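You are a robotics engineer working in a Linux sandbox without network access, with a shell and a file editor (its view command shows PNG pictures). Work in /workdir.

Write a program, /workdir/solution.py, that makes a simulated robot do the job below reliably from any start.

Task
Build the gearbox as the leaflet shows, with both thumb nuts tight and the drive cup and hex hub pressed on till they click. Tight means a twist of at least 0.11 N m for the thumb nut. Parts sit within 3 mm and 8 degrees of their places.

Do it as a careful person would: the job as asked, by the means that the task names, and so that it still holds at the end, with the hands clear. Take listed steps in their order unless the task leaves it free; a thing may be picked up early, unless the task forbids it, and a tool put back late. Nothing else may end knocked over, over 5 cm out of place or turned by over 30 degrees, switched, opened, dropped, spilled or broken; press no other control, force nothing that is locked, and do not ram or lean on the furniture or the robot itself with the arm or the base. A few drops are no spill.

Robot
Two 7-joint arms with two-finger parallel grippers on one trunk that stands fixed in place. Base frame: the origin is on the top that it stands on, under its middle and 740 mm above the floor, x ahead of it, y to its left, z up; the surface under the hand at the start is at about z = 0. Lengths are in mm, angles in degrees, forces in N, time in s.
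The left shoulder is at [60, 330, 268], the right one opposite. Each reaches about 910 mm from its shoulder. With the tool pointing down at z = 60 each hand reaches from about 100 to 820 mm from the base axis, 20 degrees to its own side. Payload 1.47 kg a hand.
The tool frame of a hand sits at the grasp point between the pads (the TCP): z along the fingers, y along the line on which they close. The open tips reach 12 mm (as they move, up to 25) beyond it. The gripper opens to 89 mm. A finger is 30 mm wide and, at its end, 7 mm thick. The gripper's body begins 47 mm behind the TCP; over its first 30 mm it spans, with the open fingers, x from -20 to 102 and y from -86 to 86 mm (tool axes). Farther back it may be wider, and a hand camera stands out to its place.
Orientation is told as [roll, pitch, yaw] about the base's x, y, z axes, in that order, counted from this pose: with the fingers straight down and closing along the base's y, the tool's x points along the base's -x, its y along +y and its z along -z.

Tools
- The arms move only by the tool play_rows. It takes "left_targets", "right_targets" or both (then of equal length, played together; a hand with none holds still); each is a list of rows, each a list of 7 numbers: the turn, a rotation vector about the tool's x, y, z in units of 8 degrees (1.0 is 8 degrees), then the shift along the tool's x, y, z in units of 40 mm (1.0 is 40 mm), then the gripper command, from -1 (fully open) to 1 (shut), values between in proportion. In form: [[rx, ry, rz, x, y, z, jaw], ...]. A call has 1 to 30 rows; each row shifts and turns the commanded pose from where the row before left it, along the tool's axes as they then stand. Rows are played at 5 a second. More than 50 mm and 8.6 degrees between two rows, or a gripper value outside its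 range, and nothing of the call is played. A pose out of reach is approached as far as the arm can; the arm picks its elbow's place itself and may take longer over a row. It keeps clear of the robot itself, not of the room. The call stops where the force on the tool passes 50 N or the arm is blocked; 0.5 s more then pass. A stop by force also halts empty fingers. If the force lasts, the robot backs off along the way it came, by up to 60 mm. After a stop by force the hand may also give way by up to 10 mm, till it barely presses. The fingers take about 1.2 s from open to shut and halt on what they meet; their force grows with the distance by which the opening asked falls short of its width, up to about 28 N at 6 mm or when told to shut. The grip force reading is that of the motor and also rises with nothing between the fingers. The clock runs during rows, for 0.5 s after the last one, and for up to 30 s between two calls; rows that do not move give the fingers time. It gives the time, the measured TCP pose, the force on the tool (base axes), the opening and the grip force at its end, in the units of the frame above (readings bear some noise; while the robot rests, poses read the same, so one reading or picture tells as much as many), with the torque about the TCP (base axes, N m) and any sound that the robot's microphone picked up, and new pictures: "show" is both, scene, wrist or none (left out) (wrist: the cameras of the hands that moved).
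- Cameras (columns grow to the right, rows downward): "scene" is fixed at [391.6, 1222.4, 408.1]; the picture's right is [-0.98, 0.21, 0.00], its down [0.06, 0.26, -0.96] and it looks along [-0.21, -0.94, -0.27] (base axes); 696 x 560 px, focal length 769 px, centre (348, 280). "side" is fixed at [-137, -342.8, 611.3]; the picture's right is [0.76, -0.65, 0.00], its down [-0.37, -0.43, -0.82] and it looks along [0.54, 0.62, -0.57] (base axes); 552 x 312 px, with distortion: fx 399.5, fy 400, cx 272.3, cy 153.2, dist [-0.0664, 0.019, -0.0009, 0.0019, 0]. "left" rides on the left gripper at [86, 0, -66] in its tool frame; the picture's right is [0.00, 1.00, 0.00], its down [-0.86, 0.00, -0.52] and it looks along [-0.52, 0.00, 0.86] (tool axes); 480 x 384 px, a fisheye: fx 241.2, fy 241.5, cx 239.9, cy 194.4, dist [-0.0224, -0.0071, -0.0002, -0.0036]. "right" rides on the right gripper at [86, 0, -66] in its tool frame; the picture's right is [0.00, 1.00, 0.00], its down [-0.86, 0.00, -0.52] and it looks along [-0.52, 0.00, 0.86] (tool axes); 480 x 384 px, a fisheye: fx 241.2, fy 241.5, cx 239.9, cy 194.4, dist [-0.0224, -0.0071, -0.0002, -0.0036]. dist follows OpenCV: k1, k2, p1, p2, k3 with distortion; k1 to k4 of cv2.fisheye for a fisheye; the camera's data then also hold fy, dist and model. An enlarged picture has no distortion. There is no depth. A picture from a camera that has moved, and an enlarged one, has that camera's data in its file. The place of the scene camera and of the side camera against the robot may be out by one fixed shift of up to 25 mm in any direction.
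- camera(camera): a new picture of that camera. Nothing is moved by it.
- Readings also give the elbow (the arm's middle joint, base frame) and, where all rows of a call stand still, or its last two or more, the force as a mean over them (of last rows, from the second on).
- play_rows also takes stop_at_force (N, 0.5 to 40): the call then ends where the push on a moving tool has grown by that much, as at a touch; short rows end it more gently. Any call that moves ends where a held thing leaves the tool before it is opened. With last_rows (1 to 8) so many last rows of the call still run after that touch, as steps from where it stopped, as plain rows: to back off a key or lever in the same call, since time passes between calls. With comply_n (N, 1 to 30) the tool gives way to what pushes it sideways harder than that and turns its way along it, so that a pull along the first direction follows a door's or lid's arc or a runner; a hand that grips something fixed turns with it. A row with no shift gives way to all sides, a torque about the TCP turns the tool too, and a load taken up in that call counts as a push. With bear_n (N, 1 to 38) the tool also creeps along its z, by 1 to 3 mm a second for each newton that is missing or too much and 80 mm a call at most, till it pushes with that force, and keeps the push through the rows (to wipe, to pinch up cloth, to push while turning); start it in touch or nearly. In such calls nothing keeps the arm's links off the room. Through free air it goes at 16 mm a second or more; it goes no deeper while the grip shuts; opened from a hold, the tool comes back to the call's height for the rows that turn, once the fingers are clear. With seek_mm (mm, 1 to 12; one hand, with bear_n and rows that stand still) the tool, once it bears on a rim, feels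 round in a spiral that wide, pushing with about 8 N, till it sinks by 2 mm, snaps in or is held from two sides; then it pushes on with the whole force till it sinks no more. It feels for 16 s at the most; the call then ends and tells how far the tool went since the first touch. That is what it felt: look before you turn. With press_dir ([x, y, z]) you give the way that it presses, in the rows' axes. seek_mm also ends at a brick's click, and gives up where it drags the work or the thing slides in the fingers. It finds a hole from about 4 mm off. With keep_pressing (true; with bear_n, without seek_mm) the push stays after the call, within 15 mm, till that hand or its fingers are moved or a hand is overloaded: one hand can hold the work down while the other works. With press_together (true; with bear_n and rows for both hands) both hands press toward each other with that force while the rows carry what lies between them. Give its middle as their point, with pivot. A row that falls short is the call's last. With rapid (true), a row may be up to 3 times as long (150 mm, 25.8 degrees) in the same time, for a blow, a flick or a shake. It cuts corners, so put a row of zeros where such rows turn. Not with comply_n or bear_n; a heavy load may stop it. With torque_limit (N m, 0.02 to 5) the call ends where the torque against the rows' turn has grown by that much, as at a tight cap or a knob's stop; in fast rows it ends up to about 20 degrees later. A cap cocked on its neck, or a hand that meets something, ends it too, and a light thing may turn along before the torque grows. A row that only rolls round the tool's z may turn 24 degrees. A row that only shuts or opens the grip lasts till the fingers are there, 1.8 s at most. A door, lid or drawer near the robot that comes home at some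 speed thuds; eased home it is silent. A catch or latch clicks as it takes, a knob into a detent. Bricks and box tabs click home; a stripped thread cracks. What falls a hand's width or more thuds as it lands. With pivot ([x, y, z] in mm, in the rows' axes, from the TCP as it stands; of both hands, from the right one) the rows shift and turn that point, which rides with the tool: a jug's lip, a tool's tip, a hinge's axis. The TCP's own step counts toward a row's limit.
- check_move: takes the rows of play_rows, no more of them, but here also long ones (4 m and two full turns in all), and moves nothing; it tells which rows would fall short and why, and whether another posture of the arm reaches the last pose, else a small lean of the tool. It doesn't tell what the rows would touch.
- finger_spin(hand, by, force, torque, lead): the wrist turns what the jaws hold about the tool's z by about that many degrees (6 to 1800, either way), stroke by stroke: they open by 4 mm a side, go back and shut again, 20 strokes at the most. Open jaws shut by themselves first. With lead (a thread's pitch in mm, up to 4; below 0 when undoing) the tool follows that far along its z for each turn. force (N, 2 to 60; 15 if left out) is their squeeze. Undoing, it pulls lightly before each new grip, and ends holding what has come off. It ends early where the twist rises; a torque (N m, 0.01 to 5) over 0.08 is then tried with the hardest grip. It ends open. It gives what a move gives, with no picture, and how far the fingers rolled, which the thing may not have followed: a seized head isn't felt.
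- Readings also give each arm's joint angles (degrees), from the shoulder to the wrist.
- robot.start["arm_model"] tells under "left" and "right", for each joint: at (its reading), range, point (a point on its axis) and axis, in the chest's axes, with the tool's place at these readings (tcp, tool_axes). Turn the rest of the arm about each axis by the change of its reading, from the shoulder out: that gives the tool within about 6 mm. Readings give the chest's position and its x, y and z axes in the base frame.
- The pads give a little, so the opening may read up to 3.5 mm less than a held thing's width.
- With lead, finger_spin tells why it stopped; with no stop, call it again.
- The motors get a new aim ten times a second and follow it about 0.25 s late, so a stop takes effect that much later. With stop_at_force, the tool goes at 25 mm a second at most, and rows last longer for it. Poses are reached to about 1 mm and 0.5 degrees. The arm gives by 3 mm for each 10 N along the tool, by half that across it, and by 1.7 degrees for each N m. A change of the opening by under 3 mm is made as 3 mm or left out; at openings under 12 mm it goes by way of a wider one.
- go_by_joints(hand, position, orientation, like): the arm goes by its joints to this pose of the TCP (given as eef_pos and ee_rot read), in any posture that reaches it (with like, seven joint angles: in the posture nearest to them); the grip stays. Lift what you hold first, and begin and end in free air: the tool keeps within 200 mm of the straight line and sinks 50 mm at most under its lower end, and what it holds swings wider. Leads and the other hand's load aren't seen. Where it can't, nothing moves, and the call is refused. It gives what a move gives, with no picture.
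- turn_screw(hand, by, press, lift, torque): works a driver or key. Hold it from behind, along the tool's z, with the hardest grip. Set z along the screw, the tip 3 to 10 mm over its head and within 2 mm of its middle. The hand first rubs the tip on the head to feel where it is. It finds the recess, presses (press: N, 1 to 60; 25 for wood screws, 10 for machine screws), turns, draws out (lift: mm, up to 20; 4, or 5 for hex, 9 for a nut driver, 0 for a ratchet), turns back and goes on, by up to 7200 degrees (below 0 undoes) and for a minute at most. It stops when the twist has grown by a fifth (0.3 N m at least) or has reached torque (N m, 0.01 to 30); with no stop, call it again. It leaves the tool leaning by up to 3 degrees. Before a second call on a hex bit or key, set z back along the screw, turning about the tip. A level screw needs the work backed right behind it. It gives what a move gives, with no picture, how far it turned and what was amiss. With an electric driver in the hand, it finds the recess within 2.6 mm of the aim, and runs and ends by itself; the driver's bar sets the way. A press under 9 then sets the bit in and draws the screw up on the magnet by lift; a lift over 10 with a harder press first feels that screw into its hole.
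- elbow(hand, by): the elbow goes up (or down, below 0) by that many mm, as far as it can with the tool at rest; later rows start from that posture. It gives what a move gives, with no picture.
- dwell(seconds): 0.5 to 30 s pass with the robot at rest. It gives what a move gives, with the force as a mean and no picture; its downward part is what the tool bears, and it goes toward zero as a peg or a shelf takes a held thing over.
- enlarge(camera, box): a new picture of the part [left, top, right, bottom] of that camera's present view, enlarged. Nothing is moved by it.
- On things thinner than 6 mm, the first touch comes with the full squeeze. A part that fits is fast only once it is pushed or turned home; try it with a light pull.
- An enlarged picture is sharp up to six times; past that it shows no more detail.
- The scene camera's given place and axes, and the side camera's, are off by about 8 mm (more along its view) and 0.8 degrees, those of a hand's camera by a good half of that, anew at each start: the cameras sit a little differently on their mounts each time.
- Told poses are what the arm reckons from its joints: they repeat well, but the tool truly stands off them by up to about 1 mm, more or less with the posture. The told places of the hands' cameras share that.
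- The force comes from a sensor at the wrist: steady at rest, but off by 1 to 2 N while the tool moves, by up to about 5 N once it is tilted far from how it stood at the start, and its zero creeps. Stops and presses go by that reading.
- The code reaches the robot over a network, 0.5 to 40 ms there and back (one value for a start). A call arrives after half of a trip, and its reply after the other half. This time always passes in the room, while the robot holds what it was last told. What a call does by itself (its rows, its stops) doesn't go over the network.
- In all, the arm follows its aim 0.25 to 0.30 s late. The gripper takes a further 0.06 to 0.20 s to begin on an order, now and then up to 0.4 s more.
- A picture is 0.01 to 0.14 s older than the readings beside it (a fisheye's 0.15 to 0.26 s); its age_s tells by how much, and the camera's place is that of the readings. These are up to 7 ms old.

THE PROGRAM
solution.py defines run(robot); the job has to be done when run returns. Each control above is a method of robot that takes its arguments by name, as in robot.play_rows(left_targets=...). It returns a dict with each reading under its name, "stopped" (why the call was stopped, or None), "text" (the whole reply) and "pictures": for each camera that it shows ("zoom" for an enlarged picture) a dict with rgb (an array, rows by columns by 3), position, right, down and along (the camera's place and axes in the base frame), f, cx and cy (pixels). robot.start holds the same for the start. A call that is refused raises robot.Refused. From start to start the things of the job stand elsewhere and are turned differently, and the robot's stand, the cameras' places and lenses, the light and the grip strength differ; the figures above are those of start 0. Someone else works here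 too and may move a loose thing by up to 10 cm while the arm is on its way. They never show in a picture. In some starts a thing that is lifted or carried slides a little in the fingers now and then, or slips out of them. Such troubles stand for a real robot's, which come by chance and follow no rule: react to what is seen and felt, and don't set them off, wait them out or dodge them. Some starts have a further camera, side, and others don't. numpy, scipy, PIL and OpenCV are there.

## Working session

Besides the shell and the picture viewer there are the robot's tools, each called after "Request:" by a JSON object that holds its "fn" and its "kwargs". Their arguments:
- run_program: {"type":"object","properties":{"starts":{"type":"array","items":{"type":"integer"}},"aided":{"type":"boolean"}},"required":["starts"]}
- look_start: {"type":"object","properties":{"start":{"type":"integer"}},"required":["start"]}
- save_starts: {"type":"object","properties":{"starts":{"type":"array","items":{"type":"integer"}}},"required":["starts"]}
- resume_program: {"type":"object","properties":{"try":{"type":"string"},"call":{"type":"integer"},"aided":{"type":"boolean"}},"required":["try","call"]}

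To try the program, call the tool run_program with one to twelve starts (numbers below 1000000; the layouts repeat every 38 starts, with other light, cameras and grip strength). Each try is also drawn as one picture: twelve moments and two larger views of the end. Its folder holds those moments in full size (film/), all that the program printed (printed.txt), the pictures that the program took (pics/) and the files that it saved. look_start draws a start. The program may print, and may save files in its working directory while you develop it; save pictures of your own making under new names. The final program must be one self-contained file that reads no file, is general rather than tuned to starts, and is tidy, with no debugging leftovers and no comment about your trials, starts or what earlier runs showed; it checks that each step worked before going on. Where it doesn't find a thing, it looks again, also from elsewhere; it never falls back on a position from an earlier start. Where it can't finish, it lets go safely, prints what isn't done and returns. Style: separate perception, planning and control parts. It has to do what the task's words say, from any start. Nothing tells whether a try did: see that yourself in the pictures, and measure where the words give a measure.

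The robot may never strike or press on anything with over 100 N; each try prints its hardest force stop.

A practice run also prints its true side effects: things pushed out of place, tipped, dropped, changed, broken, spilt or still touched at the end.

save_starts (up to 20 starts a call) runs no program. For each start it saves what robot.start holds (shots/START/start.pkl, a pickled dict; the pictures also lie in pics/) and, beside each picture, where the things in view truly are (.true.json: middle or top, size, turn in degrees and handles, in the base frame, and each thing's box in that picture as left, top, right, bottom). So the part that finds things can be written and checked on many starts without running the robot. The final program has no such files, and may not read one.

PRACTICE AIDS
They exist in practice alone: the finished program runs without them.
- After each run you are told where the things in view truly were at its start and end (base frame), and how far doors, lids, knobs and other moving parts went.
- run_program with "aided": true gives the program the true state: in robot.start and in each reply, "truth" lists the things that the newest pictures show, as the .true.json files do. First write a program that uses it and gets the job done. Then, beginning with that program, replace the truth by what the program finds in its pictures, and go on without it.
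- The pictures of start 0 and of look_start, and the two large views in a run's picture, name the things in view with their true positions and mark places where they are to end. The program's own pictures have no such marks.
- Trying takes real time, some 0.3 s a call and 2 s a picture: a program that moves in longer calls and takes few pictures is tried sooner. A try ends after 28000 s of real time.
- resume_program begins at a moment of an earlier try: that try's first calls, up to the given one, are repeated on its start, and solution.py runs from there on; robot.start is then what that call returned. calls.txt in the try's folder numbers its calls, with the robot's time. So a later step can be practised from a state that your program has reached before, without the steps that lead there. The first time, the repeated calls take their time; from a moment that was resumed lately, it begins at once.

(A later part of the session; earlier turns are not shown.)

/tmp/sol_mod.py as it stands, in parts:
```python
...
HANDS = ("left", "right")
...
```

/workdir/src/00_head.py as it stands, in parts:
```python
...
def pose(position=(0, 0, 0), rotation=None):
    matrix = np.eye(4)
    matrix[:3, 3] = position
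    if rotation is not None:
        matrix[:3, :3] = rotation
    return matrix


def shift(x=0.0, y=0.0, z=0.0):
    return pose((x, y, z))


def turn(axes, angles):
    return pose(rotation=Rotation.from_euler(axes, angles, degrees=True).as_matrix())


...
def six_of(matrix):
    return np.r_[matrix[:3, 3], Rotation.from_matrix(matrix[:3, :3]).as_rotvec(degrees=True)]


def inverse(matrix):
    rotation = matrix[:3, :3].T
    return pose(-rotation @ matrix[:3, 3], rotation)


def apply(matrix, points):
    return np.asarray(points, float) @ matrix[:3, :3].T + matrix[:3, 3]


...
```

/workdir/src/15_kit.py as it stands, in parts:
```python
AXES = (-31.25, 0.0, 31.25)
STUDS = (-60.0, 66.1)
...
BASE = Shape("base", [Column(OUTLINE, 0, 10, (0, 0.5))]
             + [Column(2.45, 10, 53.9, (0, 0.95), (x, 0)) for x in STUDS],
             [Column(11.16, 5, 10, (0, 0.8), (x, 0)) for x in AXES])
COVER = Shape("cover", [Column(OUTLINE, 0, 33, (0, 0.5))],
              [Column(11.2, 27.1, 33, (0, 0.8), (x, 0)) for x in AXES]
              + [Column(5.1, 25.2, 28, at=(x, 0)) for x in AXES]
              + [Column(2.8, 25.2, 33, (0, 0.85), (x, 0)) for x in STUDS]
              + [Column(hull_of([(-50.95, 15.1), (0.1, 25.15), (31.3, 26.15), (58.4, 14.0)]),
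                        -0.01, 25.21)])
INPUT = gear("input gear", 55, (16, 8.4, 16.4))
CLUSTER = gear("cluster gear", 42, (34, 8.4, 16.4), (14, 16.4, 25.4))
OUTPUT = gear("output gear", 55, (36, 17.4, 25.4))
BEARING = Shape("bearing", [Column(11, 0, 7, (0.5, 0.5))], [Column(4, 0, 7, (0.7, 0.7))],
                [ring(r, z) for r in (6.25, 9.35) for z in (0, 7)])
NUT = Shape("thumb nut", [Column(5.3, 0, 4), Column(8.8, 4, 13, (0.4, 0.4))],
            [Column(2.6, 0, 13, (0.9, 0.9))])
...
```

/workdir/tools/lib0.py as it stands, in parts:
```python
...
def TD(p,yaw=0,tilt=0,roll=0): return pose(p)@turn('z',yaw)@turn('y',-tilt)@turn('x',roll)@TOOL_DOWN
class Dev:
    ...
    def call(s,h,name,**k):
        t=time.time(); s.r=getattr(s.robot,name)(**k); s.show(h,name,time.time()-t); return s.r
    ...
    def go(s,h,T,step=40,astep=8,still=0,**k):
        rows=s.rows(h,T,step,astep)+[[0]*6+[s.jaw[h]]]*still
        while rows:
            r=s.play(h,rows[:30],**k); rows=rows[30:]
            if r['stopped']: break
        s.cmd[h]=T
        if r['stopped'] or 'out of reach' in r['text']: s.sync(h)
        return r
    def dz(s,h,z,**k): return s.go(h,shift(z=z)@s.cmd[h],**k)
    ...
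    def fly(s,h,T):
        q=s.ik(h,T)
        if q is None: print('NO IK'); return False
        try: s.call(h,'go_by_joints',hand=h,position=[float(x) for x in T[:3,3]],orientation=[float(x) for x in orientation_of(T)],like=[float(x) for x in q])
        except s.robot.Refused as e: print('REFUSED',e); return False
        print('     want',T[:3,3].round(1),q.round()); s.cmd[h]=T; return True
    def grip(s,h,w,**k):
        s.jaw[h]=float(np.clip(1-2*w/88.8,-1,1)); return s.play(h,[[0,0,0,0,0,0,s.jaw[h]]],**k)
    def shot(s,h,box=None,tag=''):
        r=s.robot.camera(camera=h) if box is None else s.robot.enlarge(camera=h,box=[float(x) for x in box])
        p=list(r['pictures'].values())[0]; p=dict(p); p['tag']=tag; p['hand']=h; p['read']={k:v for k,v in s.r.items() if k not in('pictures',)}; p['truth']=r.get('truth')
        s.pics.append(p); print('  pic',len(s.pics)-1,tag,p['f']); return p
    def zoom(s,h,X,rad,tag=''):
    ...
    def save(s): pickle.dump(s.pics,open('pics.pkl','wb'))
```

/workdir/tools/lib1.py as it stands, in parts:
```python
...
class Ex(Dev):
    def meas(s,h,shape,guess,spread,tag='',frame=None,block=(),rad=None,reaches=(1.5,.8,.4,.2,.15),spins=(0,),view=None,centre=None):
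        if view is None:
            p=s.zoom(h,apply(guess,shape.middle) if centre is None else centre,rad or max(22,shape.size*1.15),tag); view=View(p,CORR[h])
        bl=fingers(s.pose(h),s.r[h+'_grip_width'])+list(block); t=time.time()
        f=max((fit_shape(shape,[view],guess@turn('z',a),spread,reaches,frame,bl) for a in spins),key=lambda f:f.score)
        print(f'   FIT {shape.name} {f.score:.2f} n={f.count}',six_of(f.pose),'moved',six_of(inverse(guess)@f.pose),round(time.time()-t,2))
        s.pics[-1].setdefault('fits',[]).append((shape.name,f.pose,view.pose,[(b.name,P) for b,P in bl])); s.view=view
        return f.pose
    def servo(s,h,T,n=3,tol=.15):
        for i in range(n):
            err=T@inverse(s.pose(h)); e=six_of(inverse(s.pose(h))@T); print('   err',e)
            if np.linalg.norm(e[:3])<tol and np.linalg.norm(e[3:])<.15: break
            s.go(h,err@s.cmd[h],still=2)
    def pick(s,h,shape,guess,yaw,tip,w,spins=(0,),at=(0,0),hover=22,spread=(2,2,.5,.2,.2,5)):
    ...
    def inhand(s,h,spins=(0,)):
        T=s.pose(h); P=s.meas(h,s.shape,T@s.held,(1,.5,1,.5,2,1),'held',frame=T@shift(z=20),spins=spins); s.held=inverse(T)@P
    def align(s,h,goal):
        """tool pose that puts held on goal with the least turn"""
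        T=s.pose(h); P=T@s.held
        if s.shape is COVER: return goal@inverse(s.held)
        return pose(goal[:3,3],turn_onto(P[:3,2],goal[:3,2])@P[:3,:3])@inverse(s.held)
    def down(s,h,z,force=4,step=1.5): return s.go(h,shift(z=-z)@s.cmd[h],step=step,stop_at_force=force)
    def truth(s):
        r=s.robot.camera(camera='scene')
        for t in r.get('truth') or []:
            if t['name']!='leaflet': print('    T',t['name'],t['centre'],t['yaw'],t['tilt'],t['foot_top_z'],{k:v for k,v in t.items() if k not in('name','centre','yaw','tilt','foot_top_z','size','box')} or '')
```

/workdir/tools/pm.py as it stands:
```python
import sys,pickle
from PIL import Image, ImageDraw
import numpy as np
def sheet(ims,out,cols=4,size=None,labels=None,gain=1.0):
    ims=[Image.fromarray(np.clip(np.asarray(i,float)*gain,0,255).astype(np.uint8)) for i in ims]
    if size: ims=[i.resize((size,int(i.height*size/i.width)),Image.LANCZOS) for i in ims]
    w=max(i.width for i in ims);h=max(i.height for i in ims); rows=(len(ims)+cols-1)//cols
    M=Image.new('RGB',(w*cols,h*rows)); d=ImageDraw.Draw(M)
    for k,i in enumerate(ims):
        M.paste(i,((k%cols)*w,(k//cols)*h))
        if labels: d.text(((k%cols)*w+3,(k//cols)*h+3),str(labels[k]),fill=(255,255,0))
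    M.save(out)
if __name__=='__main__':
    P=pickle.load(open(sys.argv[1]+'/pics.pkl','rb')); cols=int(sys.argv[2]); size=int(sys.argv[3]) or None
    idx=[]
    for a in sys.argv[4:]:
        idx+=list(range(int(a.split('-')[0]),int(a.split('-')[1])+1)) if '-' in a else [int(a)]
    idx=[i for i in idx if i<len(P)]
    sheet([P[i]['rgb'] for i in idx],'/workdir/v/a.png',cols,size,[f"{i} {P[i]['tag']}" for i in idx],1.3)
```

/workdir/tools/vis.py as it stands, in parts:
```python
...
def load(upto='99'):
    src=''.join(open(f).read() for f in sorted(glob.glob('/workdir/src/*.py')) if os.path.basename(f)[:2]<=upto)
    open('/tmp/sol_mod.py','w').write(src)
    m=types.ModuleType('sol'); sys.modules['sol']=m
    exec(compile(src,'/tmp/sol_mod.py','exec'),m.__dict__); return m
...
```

View /workdir/v/a.png

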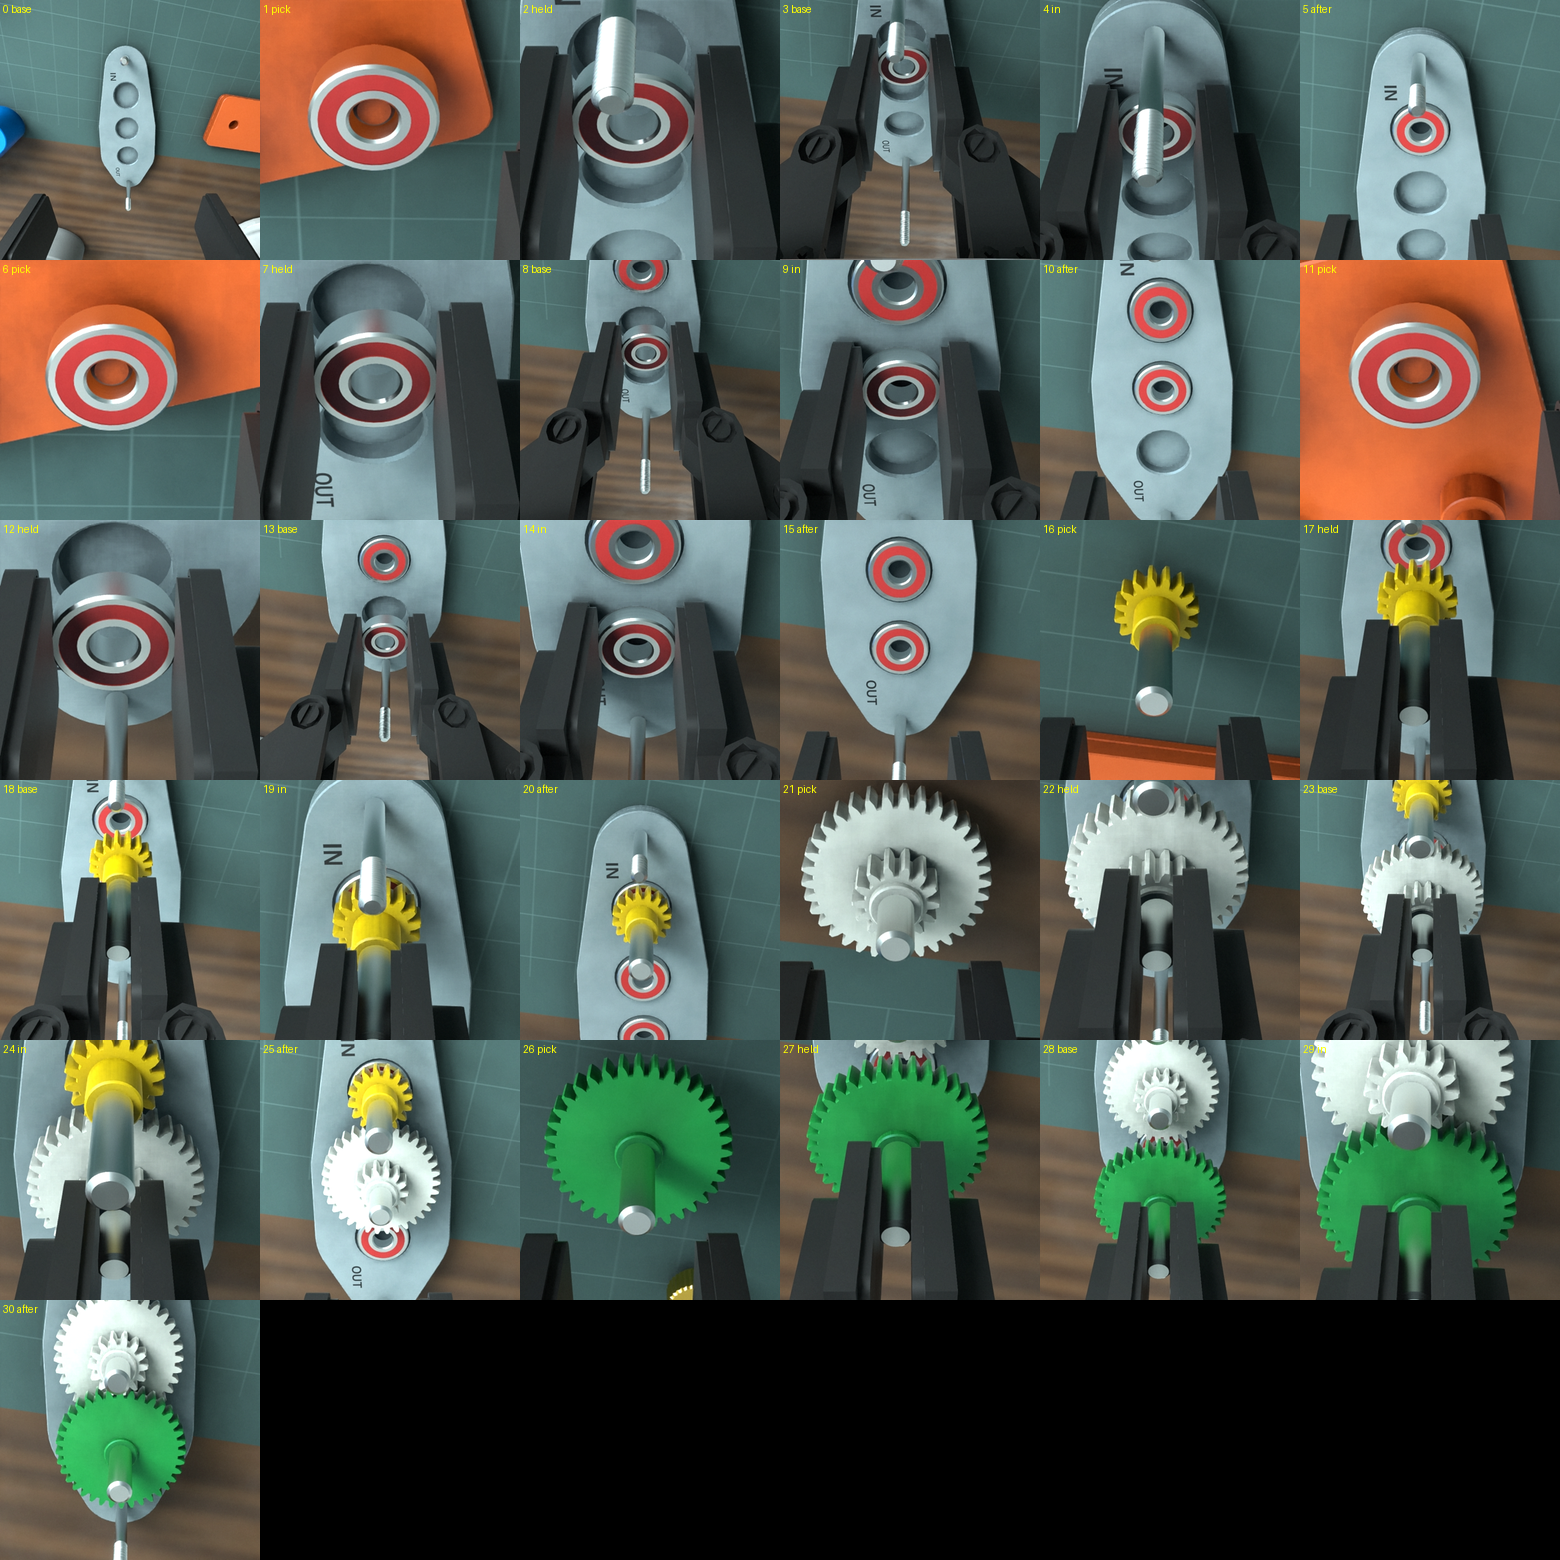

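```bash
cd /workdir && tail -4 runs/009_start9/calls.txt | cut -c1-200
cat > /tmp/main.py <<'EOF'
def run(robot):
    d=Ex(robot); h='right'
    try: job(d,h)
    finally: d.save()
def job(d,h):
    B=pose([228,-89.5,0.4])@turn('z',-171); yaw=9+180
    inb=[(BEARING,shift(x,0,5)) for x in AXES]+[(g,shift(x,0,5.5)) for g,x in zip((INPUT,CLUSTER,OUTPUT),AXES)]
    d.dz(h,60)
    d.pick(h,COVER,pose([178,73.3,0])@turn('z',126),126,16,58,at=(15,0),spread=(2,2,.5,.2,.2,2))
    d.fly(h,TD([*B[:2,3],150],yaw))
    d.go(h,shift(z=56)@d.align(h,B@shift(z=10)),step=25,still=2)
    d.inhand(h)
    d.zoom(h,apply(B,[-50,0,30]),50,'under')
    B=d.meas(h,BASE,B,(1,1,.5,.2,.2,1),'base',block=[(d.shape,d.pose(h)@d.held)]+[(a,B@b) for a,b in inb],rad=75,centre=apply(B,[-20,0,15]))
    T=d.align(h,B@shift(z=10))
    d.go(h,shift(z=30)@T,step=6,still=2,stop_at_force=4); d.zoom(h,apply(B,[-20,0,50]),70,'mid')
    d.go(h,shift(z=-3)@T,step=2,stop_at_force=5)
    print('   AT',six_of(inverse(B@shift(z=10))@d.pose(h)@d.held))
    d.zoom(h,apply(B,[-20,0,50]),70,'on')
    d.grip(h,75); d.dz(h,70,step=20,still=1)
    Cv=d.meas(h,COVER,B@shift(z=10),(1,1,.5,.2,.2,1),'cover'); d.truth()
    d.pick(h,NUT,pose([328,-327,0]),yaw,5,18)
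    goal=shift(STUDS[0],0,44)
    d.fly(h,TD([*(Cv@shift(z=-10)@goal)[:2,3],150],yaw))
    d.go(h,shift(z=22)@d.align(h,Cv@shift(z=-10)@goal),step=25,still=2); d.inhand(h)
    Cv=d.meas(h,COVER,Cv,(1,1,.5,.2,.2,1),'cover',rad=45,centre=apply(Cv,[-45,0,33]))
    B=Cv@shift(z=-10)
    T=d.align(h,B@goal); d.go(h,shift(z=13)@T,step=10,still=2); d.servo(h,shift(z=13)@T,1,.5)
    d.down(h,14,4,1)
    print('   AT',six_of(inverse(B@goal)@d.pose(h)@d.held)); d.zoom(h,(B@goal)[:3,3],30,'in')
    print('SPIN')
    for k in range(3):
        r=d.call(h,'finger_spin',hand=h,by=720,lead=0.8,torque=0.14); d.cmd[h]=d.pose(h); d.zoom(h,(B@goal)[:3,3],30,'spun'); d.truth()
EOF
cat > tools/b.sh <<'EOF'
cd /workdir; cat src/00_head.py src/10_solids.py src/15_kit.py src/20_view.py src/40_kin.py tools/lib0.py tools/lib1.py /tmp/main.py > solution.py; python -c "import solution"; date
EOF
sh tools/b.sh
```

```text
146 158.3 s play_rows
147 159.9 s play_rows
148 159.9 s enlarge
149 159.9 s camera
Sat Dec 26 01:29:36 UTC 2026
```

Request:
{"fn": "resume_program", "kwargs": {"try": "009_start9", "call": 149, "aided": true}}

```text
start 9: the program ran to its end; ended at 362 s after 52 calls; force stops 0; side effects: none; picture: runs/010_start9/film.png
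truly, at the start (base frame, mm): gearbox base middle [222.0, -91.0, 27.0], turned -171.0 degrees; skate bearing middle [301.0, 124.0, 17.0], turned -73.0 degrees; skate bearing middle [313.0, 84.0, 17.0], turned -73.0 degrees; skate bearing middle [325.0, 44.0, 17.0], turned -73.0 degrees; skate bearing middle [341.0, 136.0, 17.0], turned -73.0 degrees; skate bearing middle [353.0, 96.0, 17.0], turned -73.0 degrees; skate bearing middle [365.0, 56.0, 17.0], turned -73.0 degrees; input gear middle [325.0, -223.0, 28.0], turned -73.0 degrees; cluster gear middle [478.0, -115.0, 21.0], turned -44.0 degrees; output gear middle [389.0, -299.0, 28.0], turned 9.0 degrees; gearbox cover middle [176.0, 76.0, 16.0], turned 126.0 degrees; thumb nut middle [328.0, -327.0, 7.0], turned 175.0 degrees; thumb nut middle [174.0, -298.0, 7.0], turned 23.0 degrees; drive cup middle [380.0, -44.0, 8.0], turned -11.0 degrees; hex hub middle [367.0, -92.0, 8.0], turned 14.0 degrees; leaflet middle [630.0, -69.0, 133.0], turned -90.0 degrees
truly, at the end (base frame, mm): gearbox base middle [294.0, -18.0, 27.0], turned 84.0 degrees; skate bearing middle [304.0, 123.0, 17.0], turned -68.0 degrees; skate bearing middle [293.0, -21.0, 9.0], turned -172.0 degrees; skate bearing middle [290.0, -52.0, 9.0], turned -173.0 degrees; skate bearing middle [343.0, 139.0, 17.0], turned -68.0 degrees; skate bearing middle [359.0, 100.0, 17.0], turned -68.0 degrees; skate bearing middle [297.0, 10.0, 9.0], turned -172.0 degrees; input gear middle [290.0, -52.0, 33.0], turned 179.0 degrees; cluster gear middle [293.0, -21.0, 26.0], turned -149.0 degrees; output gear middle [297.0, 11.0, 33.0], turned -97.0 degrees; gearbox cover middle [139.0, 38.0, 16.0], turned -166.0 degrees; thumb nut middle [286.0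, -80.0, 50.0], turned 175.0 degrees; thumb nut middle [174.0, -298.0, 7.0], turned 23.0 degrees; drive cup middle [380.0, -44.0, 8.0], turned -11.0 degrees; hex hub middle [367.0, -92.0, 8.0], turned 14.0 degrees; gear rack middle [245.0, -255.0, 6.0], turned -90.0 degrees
0, 7.0] 23.0 0 [0.0, 13.0] 
    T drive cup [380.0, -44.0, 8.0] -11.0 90 [0.0, 16.0] 
    T hex hub [367.0, -92.0, 8.0] 14.0 88 [0.0, 17.0] 
    T bearing rack [333.0, 89.0, 9.0] -74.0 0 [0.0, 17.0] 
 finger t=311.3 (80.3) r [287.7, -80.6, 78.1] [-1.1, -2.1, -171.7] F [0.03, 0.02, 0.65] T [-0.04, -0.01, 0.01] w 27.6 0.0 q   ['fingers rolled: 720.0', 'strokes: 6']
  pic 12 spun 971.2
    T gearbox base [289.0, -17.0, 27.0] 89.0 0 [0.0, 54.0] 
    T skate bearing [302.0, 124.0, 17.0] -71.0 0 [13.0, 20.0] 
    T skate bearing [289.0, -20.0, 9.0] -167.0 0 [5.0, 12.0] 
    T skate bearing [288.0, -52.0, 9.0] -168.0 0 [5.0, 12.0] 
    T skate bearing [342.0, 137.0, 17.0] -71.0 0 [13.0, 20.0] 
    T skate bearing [355.0, 98.0, 17.0] -71.0 0 [13.0, 20.0] 
    T skate bearing [290.0, 11.0, 9.0] -167.0 0 [5.0, 12.0] 
    T input gear [288.0, -51.0, 33.0] -176.0 0 [5.0, 60.0] 
    T cluster gear [289.0, -20.0, 26.0] -144.0 0 [5.0, 47.0] 
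    T output gear [290.0, 11.0, 33.0] -92.0 0 [5.0, 60.0] 
    T gearbox cover [139.0, 38.0, 16.0] -166.0 0 [0.0, 33.0] 
    T thumb nut [287.0, -80.0, 51.0] 177.0 0 [45.0, 58.0] 
    T thumb nut [174.0, -298.0, 7.0] 23.0 0 [0.0, 13.0] 
    T drive cup [380.0, -44.0, 8.0] -11.0 90 [0.0, 16.0] 
    T hex hub [367.0, -92.0, 8.0] 14.0 88 [0.0, 17.0] 
    T bearing rack [335.0, 91.0, 9.0] -71.0 0 [0.0, 17.0] 
 finger t=361.9 (160.8) r [287.1, -80.8, 77.0] [-1.4, -1.9, -172.4] F [0.06, 0.03, 0.29] T [-0.04, -0.01, 0.01] w 27.6 0.1 q   ['fingers rolled: 720.0', 'strokes: 6']
  pic 13 spun 960.3
    T gearbox base [294.0, -18.0, 27.0] 84.0 0 [0.0, 54.0] 
    T skate bearing [304.0, 123.0, 17.0] -68.0 0 [13.0, 20.0] 
    T skate bearing [293.0, -21.0, 9.0] -172.0 0 [5.0, 12.0] 
    T skate bearing [290.0, -52.0, 9.0] -173.0 0 [5.0, 12.0] 
    T skate bearing [343.0, 139.0, 17.0] -68.0 0 [13.0, 20.0] 
    T skate bearing [359.0, 100.0, 17.0] -68.0 0 [13.0, 20.0] 
    T skate bearing [297.0, 10.0, 9.0] -172.0 0 [5.0, 12.0] 
    T input gear [290.0, -52.0, 33.0] 179.0 0 [5.0, 60.0] 
    T cluster gear [293.0, -21.0, 26.0] -149.0 0 [5.0, 47.0] 
    T output gear [297.0, 11.0, 33.0] -97.0 0 [5.0, 60.0] 
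    T gearbox cover [139.0, 38.0, 16.0] -166.0 0 [0.0, 33.0] 
    T thumb nut [286.0, -80.0, 50.0] 175.0 0 [43.0, 56.0] 
    T thumb nut [174.0, -298.0, 7.0] 23.0 0 [0.0, 13.0] 
    T drive cup [380.0, -44.0, 8.0] -11.0 90 [0.0, 16.0] 
    T hex hub [367.0, -92.0, 8.0] 14.0 88 [0.0, 17.0] 
    T gear rack [245.0, -255.0, 6.0] -90.0 0 [0.0, 11.0]
```

```bash
cd /workdir && grep -v '^    T' runs/010_start9/printed.txt | cut -c1-260 | head -90; grep 'T gearbox\|T thumb' runs/010_start9/printed.txt; python tools/pm.py runs/010_start9 5 300 0-30
```

```text
 play_r t=160.9 (0.8) r [197.2, -94.9, 200.3] [-0.4, 0.1, -171.0] F [0.6, 0.4, 0.2] T [-0.07, 0.08, 0.0] w 17.6 0.1 q   
 play_r t=162.8 (1.2) r [197.2, -94.9, 200.2] [-0.3, 0.1, -171.0] F [0.54, 0.24, 0.14] T [-0.04, 0.06, 0.01] w 72.4 0.1 q   
 go_by_ t=165.2 (1.7) r [168.7, 85.9, 109.5] [-0.1, 0.1, 126.2] F [0.3, 0.1, 0.2] T [-0.02, 0.03, 0.0] w 72.0 0.0 q [70, 3, 5, 135, 0, 42, 130]  
     want [169.2  85.4 110. ] [ 75.   3.   0. 135.  -0.  42. 129.]
 play_r t=166.3 (0.8) r [169.5, 85.6, 79.7] [0.0, 0.1, 126.1] F [0.42, 0.69, -0.55] T [-0.07, 0.06, 0.01] w 72.0 0.0 q   
  pic 0 pick 310.4
   FIT cover 0.67 n=1205 [178.19  73.23   0.25   0.01  -0.01 126.06] moved [-0.16 -0.11  0.25  0.   -0.01  0.06] 0.12
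 play_r t=167.2 (0.7) r [169.5, 85.6, 79.8] [0.0, 0.1, 126.1] F [0.6, 0.5, -0.2] T [-0.08, 0.08, 0.01] w 72.0 0.1 q   
 play_r t=168.8 (1.1) r [169.4, 85.7, 37.4] [0.0, 0.1, 126.1] F [0.19, 0.45, -0.23] T [-0.04, -0.04, 0.01] w 72.4 0.0 q   
   err [ 0.25  0.23 -0.   -0.   -0.1   0.04]
 play_r t=170.0 (1.2) r [169.2, 84.8, 37.6] [0.0, 0.1, 126.1] F [0.0, 0.38, 0.05] T [-0.04, 0.0, 0.01] w 72.0 0.0 q   
   err [-0.36 -0.46  0.2  -0.   -0.1   0.04]
 play_r t=171.2 (0.7) r [169.4, 85.7, 37.6] [0.0, 0.1, 126.1] F [0.13, 0.42, 0.17] T [-0.07, 0.02, 0.01] w 72.4 0.0 q   
 play_r t=173.1 (1.7) r [169.4, 85.7, 37.7] [0.0, 0.1, 126.1] F [0.12, 0.33, 0.45] T [-0.05, 0.05, 0.02] w 58.0 27.3 q   
 play_r t=174.4 (1.7) r [169.7, 85.7, 116.0] [0.0, 0.1, 126.1] F [0.3, 0.6, -0.8] T [-0.09, 0.04, 0.0] w 58.0 27.6 q   
 go_by_ t=176.3 (1.8) r [217.4, -17.2, 147.0] [0.0, 0.0, 162.6] F [0.1, 0.3, 0.5] T [-0.05, 0.02, 0.0] w 7.6 1.9 q [62, -16, 2, 148, 1, 48, 80] STOP:stopped (right hand): the held thing left the tool; the commanded pose is now the measured one ['stopped (right
     want [228.  -89.5 150. ] [ 55. -30.   0. 158.  -0.  52.  46.]
 play_r t=177.6 (0.9) r [201.5, -12.2, 100.7] [-0.3, -0.1, 162.8] F [0.48, 0.46, -0.1] T [-0.04, 0.05, 0.01] w 0.0 21.5 q   
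  pic 1 held 111.9
   FIT cover 0.13 n=715 [216.01 -16.76  63.01   0.72  -0.54 162.78] moved [-0.09  0.01 -0.18  0.   -0.34  0.02] 0.1
  pic 2 under 366.1
  pic 3 base 211.7
   FIT base 0.64 n=492 [ 227.55  -89.65    0.44   -0.03   -0.04 -171.02] moved [ 0.47  0.08  0.04  0.02 -0.02 -0.02] 0.1
 play_r t=179.9 (1.4) r [201.2, -11.7, 74.4] [-0.3, 0.4, 162.8] F [0.42, 0.23, 0.16] T [-0.02, 0.06, 0.01] w 0.0 21.2 q   
  pic 4 mid 169.6
 play_r t=183.9 (2.7) r [201.4, -11.2, 42.4] [-0.3, 0.4, 162.8] F [0.3, 0.3, 0.1] T [-0.06, 0.03, 0.01] w 0.0 21.3 q   
   AT [ -0.34 -74.66  -5.56  -0.33   0.04 -26.2 ]
  pic 5 on 111.9
 play_r t=185.9 (1.5) r [201.9, -11.6, 42.1] [-0.3, 0.4, 162.8] F [0.11, 0.07, 0.27] T [-0.03, -0.01, 0.0] w 74.8 0.1 q   
 play_r t=187.4 (1.2) r [201.5, -11.9, 112.3] [-0.3, 0.4, 162.8] F [-0.2, 0.1, 0.2] T [-0.02, -0.04, 0.01] w 74.8 0.1 q   
  pic 6 cover 190.4
   FIT cover 0.24 n=1283 [ 227.25  -88.96   10.44   -0.02   -0.03 -170.64] moved [ 0.19 -0.72  0.01 -0.    0.01  0.38] 0.1
 play_r t=189.1 (0.9) r [201.5, -11.8, 112.2] [-0.3, 0.4, 162.8] F [-0.28, 0.18, 0.06] T [-0.04, -0.04, 0.0] w 31.6 0.0 q   
 go_by_ t=191.7 (1.9) r [328.3, -327.1, 109.5] [-0.1, -0.1, -171.3] F [0.1, -0.1, -0.1] T [0.01, 0.02, 0.0] w 31.6 0.1 q [1, -30, 0, 166, 0, 44, -8]  
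     want [ 328. -327.  110.] [  1. -30.   0. 166.  -0.  44.  -8.]
 play_r t=193.0 (0.8) r [328.1, -326.8, 60.0] [0.0, -0.2, -171.3] F [0.7, 0.19, 0.03] T [-0.05, 0.02, 0.01] w 31.6 0.1 q   
  pic 7 pick 1559.9
   FIT thumb nut 0.36 n=138 [ 328.03 -326.9    -0.02   -0.     -0.      0.  ] moved [ 0.03  0.1  -0.02 -0.   -0.    0.  ] 0.01
 play_r t=193.8 (0.5) r [328.2, -326.8, 60.1] [0.0, -0.1, -171.3] F [0.2, 0.6, 0.5] T [-0.09, 0.02, 0.01] w 31.6 0.0 q   
 play_r t=195.4 (1.3) r [327.8, -326.7, 29.6] [0.0, -0.2, -171.3] F [0.12, 0.2, 0.35] T [-0.03, -0.04, 0.01] w 31.6 0.0 q   
   err [ 0.19  0.24 -0.34 -0.    0.2  -0.3 ]
 play_r t=196.6 (0.9) r [328.6, -326.5, 29.9] [0.1, 0.3, -170.6] F [0.18, 0.21, 0.43] T [-0.04, 0.0, 0.0] w 31.6 0.1 q   
   err [-0.63  0.31 -0.04  0.1  -0.3   0.4 ]
 play_r t=197.7 (1.0) r [327.7, -327.6, 30.6] [0.0, -0.2, -171.1] F [0.01, 0.64, 0.16] T [-0.1, 0.02, 0.01] w 31.6 0.2 q   
 play_r t=199.1 (1.9) r [327.7, -327.6, 30.5] [0.0, -0.2, -171.1] F [0.13, 0.73, 0.15] T [-0.11, 0.0, 0.01] w 17.2 27.5 q   
 play_r t=200.7 (1.8) r [327.6, -327.7, 120.1] [0.0, -0.2, -171.1] F [0.3, 1.0, 0.4] T [-0.14, 0.04, 0.0] w 17.2 27.8 q   
 go_by_ t=202.3 (2.2) r [286.7, -78.3, 150.2] [-0.1, -0.2, -171.1] F [-0.2, 0.3, -0.1] T [-0.05, -0.04, 0.0] w 17.2 27.2 q [46, -19, 2, 150, 1, 49, 38]  
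     want [286.5 -79.2 150. ] [ 48. -19.   0. 150.  -0.  49.  39.]
 play_r t=203.9 (1.8) r [286.0, -79.7, 96.7] [-0.1, -0.2, -171.1] F [0.24, 0.5, 0.03] T [-0.02, 0.01, 0.01] w 17.2 28.2 q   
  pic 8 held 1251.1
   FIT thumb nut 0.43 n=136 [286.41 -79.23  66.16   0.18  -0.59  -0.01] moved [ 0.09 -0.27 -0.01  0.08 -0.6  -0.01] 0.01
  pic 9 cover 744.8
   FIT cover 0.16 n=840 [ 227.34  -89.29   10.47   -0.02   -0.02 -170.98] moved [-0.04  0.34  0.03 -0.    0.   -0.34] 0.11
 play_r t=205.2 (1.4) r [286.3, -80.0, 87.6] [0.2, -0.8, -171.1] F [0.27, 0.3, 0.07] T [-0.04, 0.0, 0.01] w 17.2 27.7 q   
   err [ 0.17  0.28 -0.4   0.2  -0.02  0.  ]
 play_r t=206.4 (1.2) r [287.3, -80.2, 88.4] [-0.2, -0.7, -171.1] F [0.43, 0.43, 0.52] T [-0.06, 0.05, 0.0] w 17.2 27.9 q   
 play_r t=209.6 (5.5) r [287.0, -80.4, 78.4] [-0.1, -0.7, -171.1] F [-0.1, 0.3, 1.2] T [-0.1, -0.03, 0.0] w 17.2 27.8 q  STOP:stopped in row 13 (right hand): the force on the tool changed by as much as was asked; the commanded pose now lies on the row's line, 
 dwell t=210.6 (2.4) r [286.9, -80.4, 78.4] [-0.1, -0.7, -171.1] F [-0.1, 0.25, 1.11] T [-0.08, -0.02, 0.0] w 17.2 27.8 q   
   AT [ -0.42   0.16   3.4    0.17   0.16 170.97]
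  pic 10 in 972.3
SPIN
 finger t=260.8 (92.9) r [287.0, -81.0, 78.5] [-1.1, -1.2, -171.6] F [-0.07, 0.55, 0.73] T [-0.09, -0.03, 0.01] w 27.6 0.1 q   ['fingers rolled: 720.0', 'strokes: 6']
  pic 11 spun 974.5
 finger t=311.3 (80.3) r [287.7, -80.6, 78.1] [-1.1, -2.1, -171.7] F [0.03, 0.02, 0.65] T [-0.04, -0.01, 0.01] w 27.6 0.0 q   ['fingers rolled: 720.0', 'strokes: 6']
  pic 12 spun 971.2
 finger t=361.9 (160.8) r [287.1, -80.8, 77.0] [-1.4, -1.9, -172.4] F [0.06, 0.03, 0.29] T [-0.04, -0.01, 0.01] w 27.6 0.1 q   ['fingers rolled: 720.0', 'strokes: 6']
  pic 13 spun 960.3
    T gearbox base [225.0, -90.0, 27.0] -171.0 0 [0.0, 54.0] 
    T gearbox cover [139.0, 38.0, 16.0] -166.0 0 [0.0, 33.0] 
    T thumb nut [328.0, -327.0, 7.0] 175.0 0 [0.0, 13.0] 
    T thumb nut [174.0, -298.0, 7.0] 23.0 0 [0.0, 13.0] 
   FIT thumb nut 0.36 n=138 [ 328.03 -326.9    -0.02   -0.     -0.      0.  ] moved [ 0.03  0.1  -0.02 -0.   -0.    0.  ] 0.01
   FIT thumb nut 0.43 n=136 [286.41 -79.23  66.16   0.18  -0.59  -0.01] moved [ 0.09 -0.27 -0.01  0.08 -0.6  -0.01] 0.01
    T gearbox base [254.0, -26.0, 27.0] 121.0 0 [0.0, 54.0] 
    T gearbox cover [139.0, 38.0, 16.0] -166.0 0 [0.0, 33.0] 
    T thumb nut [287.0, -80.0, 53.0] 175.0 0 [46.0, 59.0] 
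    T thumb nut [174.0, -298.0, 7.0] 23.0 0 [0.0, 13.0] 
    T gearbox base [289.0, -17.0, 27.0] 89.0 0 [0.0, 54.0] 
    T gearbox cover [139.0, 38.0, 16.0] -166.0 0 [0.0, 33.0] 
    T thumb nut [287.0, -80.0, 51.0] 177.0 0 [45.0, 58.0] 
    T thumb nut [174.0, -298.0, 7.0] 23.0 0 [0.0, 13.0] 
    T gearbox base [294.0, -18.0, 27.0] 84.0 0 [0.0, 54.0] 
    T gearbox cover [139.0, 38.0, 16.0] -166.0 0 [0.0, 33.0] 
    T thumb nut [286.0, -80.0, 50.0] 175.0 0 [43.0, 56.0] 
    T thumb nut [174.0, -298.0, 7.0] 23.0 0 [0.0, 13.0] 
```

View /workdir/v/a.png

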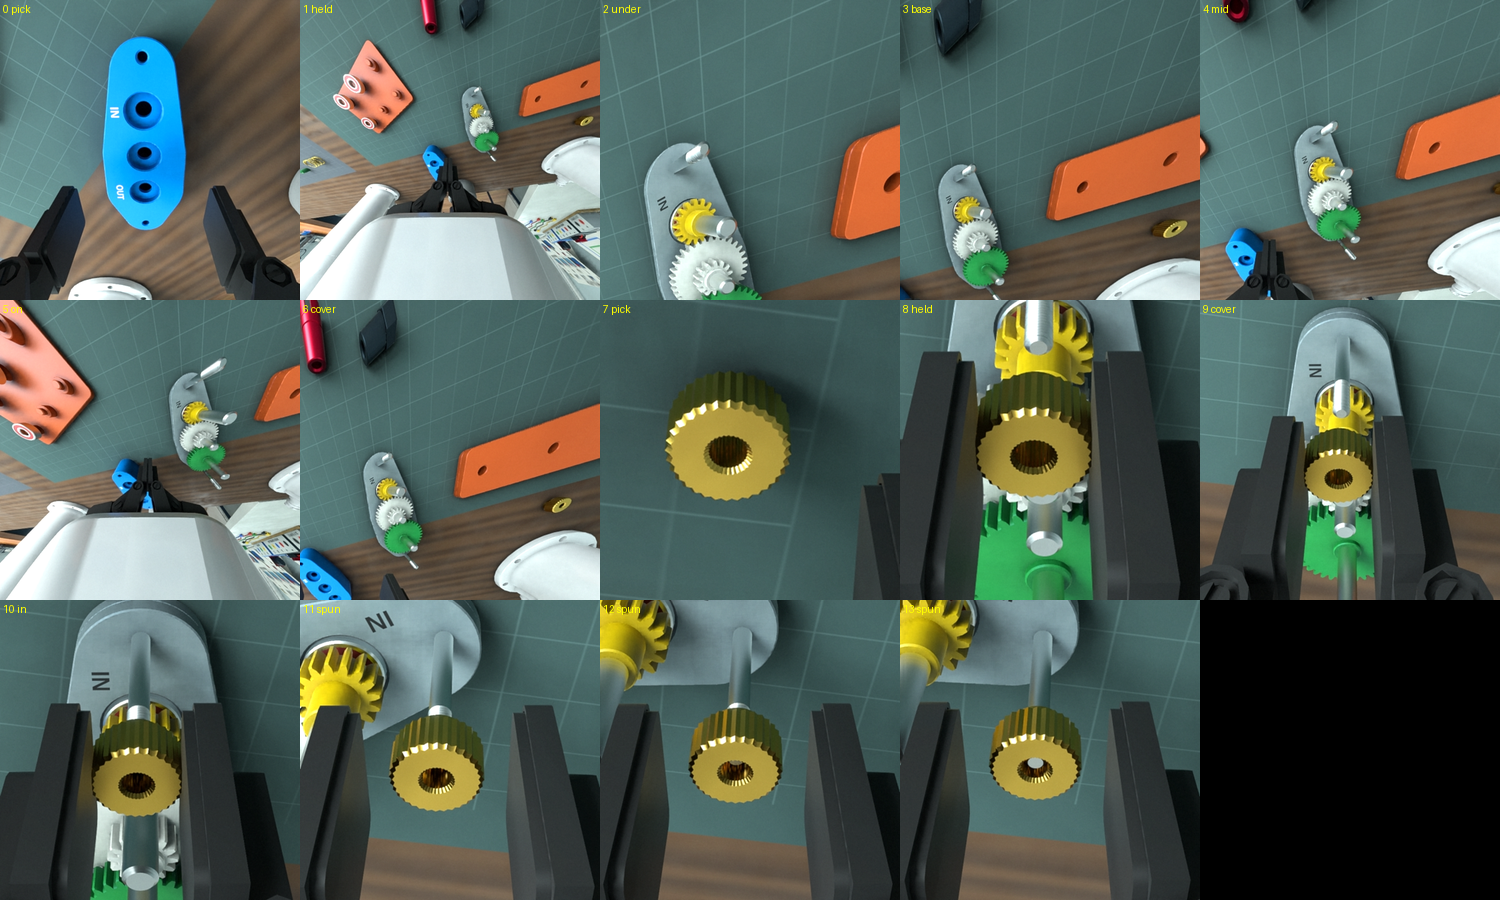

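```bash
cd /workdir
cat > tools/lay.py <<'EOF'
import pickle,json,glob,numpy as np
def layout(s):
    T=[]
    for f in sorted(glob.glob(f'/workdir/shots/{s}/pics/*.true.json')):
        for t in json.load(open(f))['things']:
            if not any(u['name']==t['name'] and u['centre']==t['centre'] for u in T): T.append(t)
    return T
def start(s): return pickle.load(open(f'/workdir/shots/{s}/start.pkl','rb'))
EOF
python - <<'EOF'
import sys; sys.path.insert(0,'tools')
from lay import *
for s in range(38):
    r=start(s); T=layout(s); L=[t for t in T if t['name']=='leaflet']; g=lambda n:[t for t in T if t['name']==n]
    print(s,'L',[round(x) for x in r['left_eef_pos']],round(r['left_ee_rot'][2]),'R',[round(x) for x in r['right_eef_pos']],round(r['right_ee_rot'][2]),'leaf',[(t['centre'][:2],t['yaw']) for t in L],'base',[(t['centre'][:2],t['yaw']) for t in g('gearbox base')],len(T),np.round(r['arm_model']['left']['point'][0]),min(t['foot_top_z'][0] for t in T))
print(r['arm_model']['left']['range'])
print({t['name'] for s in range(38) for t in layout(s)})
EOF
```

```text
0 L [68, 730, 248] 0 R [462, 29, 277] 0 leaf [] base [([304.0, 238.0], -77.0)] 16 [ 60. 330.   0.] 0.0
1 L [480, 414, 237] 0 R [504, 24, 308] 0 leaf [([630.0, 94.0], -89.0)] base [([295.0, 129.0], -151.0)] 16 [ 60. 330.   0.] -10.0
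2 L [389, -48, 284] 0 R [445, -461, 247] 0 leaf [([596.0, -270.0], -90.0)] base [([245.0, -178.0], 10.0)] 16 [ 60. 330.   0.] 0.0
3 L [424, 278, 278] 0 R [446, -123, 250] 0 leaf [([529.0, 34.0], -91.0)] base [([271.0, 96.0], -115.0)] 16 [ 60. 330.   0.] 0.0
4 L [455, 83, 261] 0 R [485, -361, 294] 0 leaf [([622.0, -10.0], -89.0)] base [([414.0, -74.0], 31.0)] 16 [ 60. 330.   0.] -10.0
5 L [458, -64, 216] 0 R [337, -438, 248] 0 leaf [([619.0, -220.0], -90.0)] base [([383.0, -478.0], -107.0)] 16 [ 60. 330.   0.] 0.0
6 L [389, 38, 329] 0 R [440, -442, 245] 0 leaf [] base [([320.0, -197.0], -88.0)] 16 [ 60. 330.   0.] 0.0
7 L [462, -29, 282] 0 R [392, -508, 283] 0 leaf [] base [([356.0, -307.0], 104.0)] 16 [ 60. 330.   0.] 0.0
8 L [461, 38, 269] 0 R [434, -294, 240] 0 leaf [([612.0, -103.0], -89.0)] base [([411.0, -67.0], -17.0)] 16 [ 60. 330.   0.] 0.0
9 L [463, 5, 346] 0 R [462, -389, 276] 0 leaf [([630.0, -69.0], -90.0)] base [([222.0, -91.0], -171.0)] 16 [ 60. 330.   0.] 0.0
10 L [349, 478, 267] 0 R [459, 61, 237] 0 leaf [([569.0, 30.0], -90.0)] base [([364.0, 148.0], 144.0)] 16 [ 60. 330.   0.] 0.0
11 L [388, -49, 336] 0 R [430, -475, 238] 0 leaf [([598.0, -404.0], -97.0)] base [([328.0, -246.0], -175.0)] 16 [ 60. 330.   0.] 0.0
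12 L [462, 21, 323] 0 R [429, -476, 251] 0 leaf [] base [([120.0, 36.0], 84.0)] 16 [ 60. 330.   0.] 0.0
13 L [68, 731, 310] 0 R [462, 23, 334] 0 leaf [] base [([267.0, 343.0], -80.0)] 16 [ 60. 330.   0.] 0.0
14 L [387, -56, 286] 0 R [423, -481, 265] 0 leaf [([622.0, -368.0], -88.0)] base [([300.0, -243.0], -98.0)] 16 [ 60. 330.   0.] 0.0
15 L [385, 72, 289] 0 R [398, -336, 268] 0 leaf [] base [([360.0, -82.0], -174.0)] 16 [ 60. 330.   0.] 0.0
16 L [68, 730, 254] 0 R [388, 52, 304] 0 leaf [] base [([322.0, 470.0], 90.0)] 16 [ 60. 330.   0.] 0.0
17 L [460, -53, 217] 0 R [322, -468, 261] 0 leaf [] base [([405.0, -338.0], 53.0)] 16 [ 60. 330.   0.] 0.0
18 L [68, 730, 342] 0 R [461, 44, 265] 0 leaf [([622.0, 230.0], -88.0)] base [([329.0, 325.0], 178.0)] 16 [ 60. 330.   0.] 0.0
19 L [457, 74, 250] 0 R [411, -340, 262] 0 leaf [([595.0, -185.0], -88.0)] base [([385.0, -103.0], 76.0)] 16 [ 60. 330.   0.] 0.0
20 L [475, 335, 262] 0 R [483, -91, 294] 0 leaf [([624.0, 32.0], -88.0)] base [([336.0, 351.0], -3.0)] 16 [ 60. 330.   0.] 0.0
21 L [454, -90, 296] 0 R [395, -515, 239] 0 leaf [] base [([423.0, -292.0], -136.0)] 16 [ 60. 330.   0.] 0.0
22 L [68, 730, 246] 0 R [387, 60, 311] 0 leaf [] base [([180.0, 398.0], -94.0)] 16 [ 60. 330.   0.] 0.0
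23 L [447, 467, 276] 0 R [463, 2, 313] 0 leaf [] base [([417.0, 337.0], -94.0)] 16 [ 60. 330.   0.] 0.0
24 L [68, 730, 322] 0 R [385, 74, 304] 0 leaf [] base [([368.0, 247.0], 157.0)] 16 [ 60. 330.   0.] 0.0
25 L [411, 213, 260] 0 R [372, -121, 339] 0 leaf [([601.0, 55.0], -96.0)] base [([188.0, 37.0], -91.0)] 16 [ 60. 330.   0.] 0.0
26 L [457, -69, 216] 0 R [416, -487, 258] 0 leaf [] base [([375.0, -255.0], 31.0)] 16 [ 60. 330.   0.] 0.0
27 L [390, -38, 302] 0 R [346, -416, 335] 0 leaf [] base [([237.0, -240.0], 20.0)] 16 [ 60. 330.   0.] 0.0
28 L [424, 467, 342] 0 R [389, 40, 301] 0 leaf [([623.0, 90.0], -92.0)] base [([381.0, 146.0], -31.0)] 16 [ 60. 330.   0.] 0.0
29 L [69, 730, 260] 0 R [463, 10, 293] 0 leaf [] base [([237.0, 365.0], -133.0)] 16 [ 60. 330.   0.] 0.0
30 L [438, 244, 324] 0 R [448, -115, 270] 0 leaf [([630.0, -12.0], -91.0)] base [([434.0, 123.0], 157.0)] 16 [ 60. 330.   0.] 0.0
31 L [68, 731, 292] 0 R [462, 34, 253] 0 leaf [([622.0, 287.0], -92.0)] base [([315.0, 358.0], -101.0)] 16 [ 60. 330.   0.] 0.0
32 L [439, 304, 249] 0 R [388, -50, 332] 0 leaf [] base [([318.0, 202.0], -138.0)] 16 [ 60. 330.   0.] 0.0
33 L [68, 730, 344] 0 R [457, 70, 264] 0 leaf [([618.0, 147.0], -92.0)] base [([345.0, 292.0], -107.0)] 16 [ 60. 330.   0.] 0.0
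34 L [453, -92, 293] 0 R [300, -462, 271] 0 leaf [] base [([429.0, -236.0], -22.0)] 16 [ 60. 330.   0.] 0.0
35 L [412, 210, 301] 0 R [371, -126, 330] 0 leaf [([597.0, 1.0], -88.0)] base [([372.0, -67.0], 62.0)] 16 [ 60. 330.   0.] -10.0
36 L [390, -38, 292] 0 R [346, -407, 331] 0 leaf [([579.0, -162.0], -90.0)] base [([214.0, -54.0], -156.0)] 16 [ 60. 330.   0.] 0.0
37 L [423, 189, 247] 0 R [376, -109, 297] 0 leaf [([554.0, -81.0], -89.0)] base [([160.0, -49.0], -172.0)] 16 [ 60. 330.   0.] 0.0
[[-175.0, 175.0], [-116.0, 118.0], [-175.0, 175.0], [-3.0, 181.0], [-175.0, 175.0], [-95.0, 178.0], [-175.0, 175.0]]
{'bearing rack', 'hex hub', 'skate bearing', 'gearbox base', 'bump stop', 'rod end', 'gearbox cover', 'leaflet', 'drive cup', 'input gear', 'gear rack', 'short spring', 'cluster gear', 'thumb nut', 'output gear'}
```

```bash
cd /workdir && cat > /tmp/main.py <<'EOF'
def run(robot):
    t0=time.time(); d=Ex(robot)
    for h in sorted(HANDS,key=lambda h:abs(d.pose(h)[1,3])):
        s=1 if h=='left' else -1
        d.fly(h,TD([400,s*270,370],180))
    d.call(h,'dwell',seconds=.5)
    for h in HANDS:
        d.shot(h,None,'wide')
        for y in (110,):
            for x in (20,160,300): pass
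        for box in ((40,10,240,210),(240,10,440,210),(40,170,240,370),(240,170,440,370)): d.shot(h,box,'tile')
    d.save(); print('WALL',t0%10000,time.time()%10000,os.cpu_count(),os.getpid())
EOF
sh tools/b.sh
```

```text
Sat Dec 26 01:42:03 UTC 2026
```

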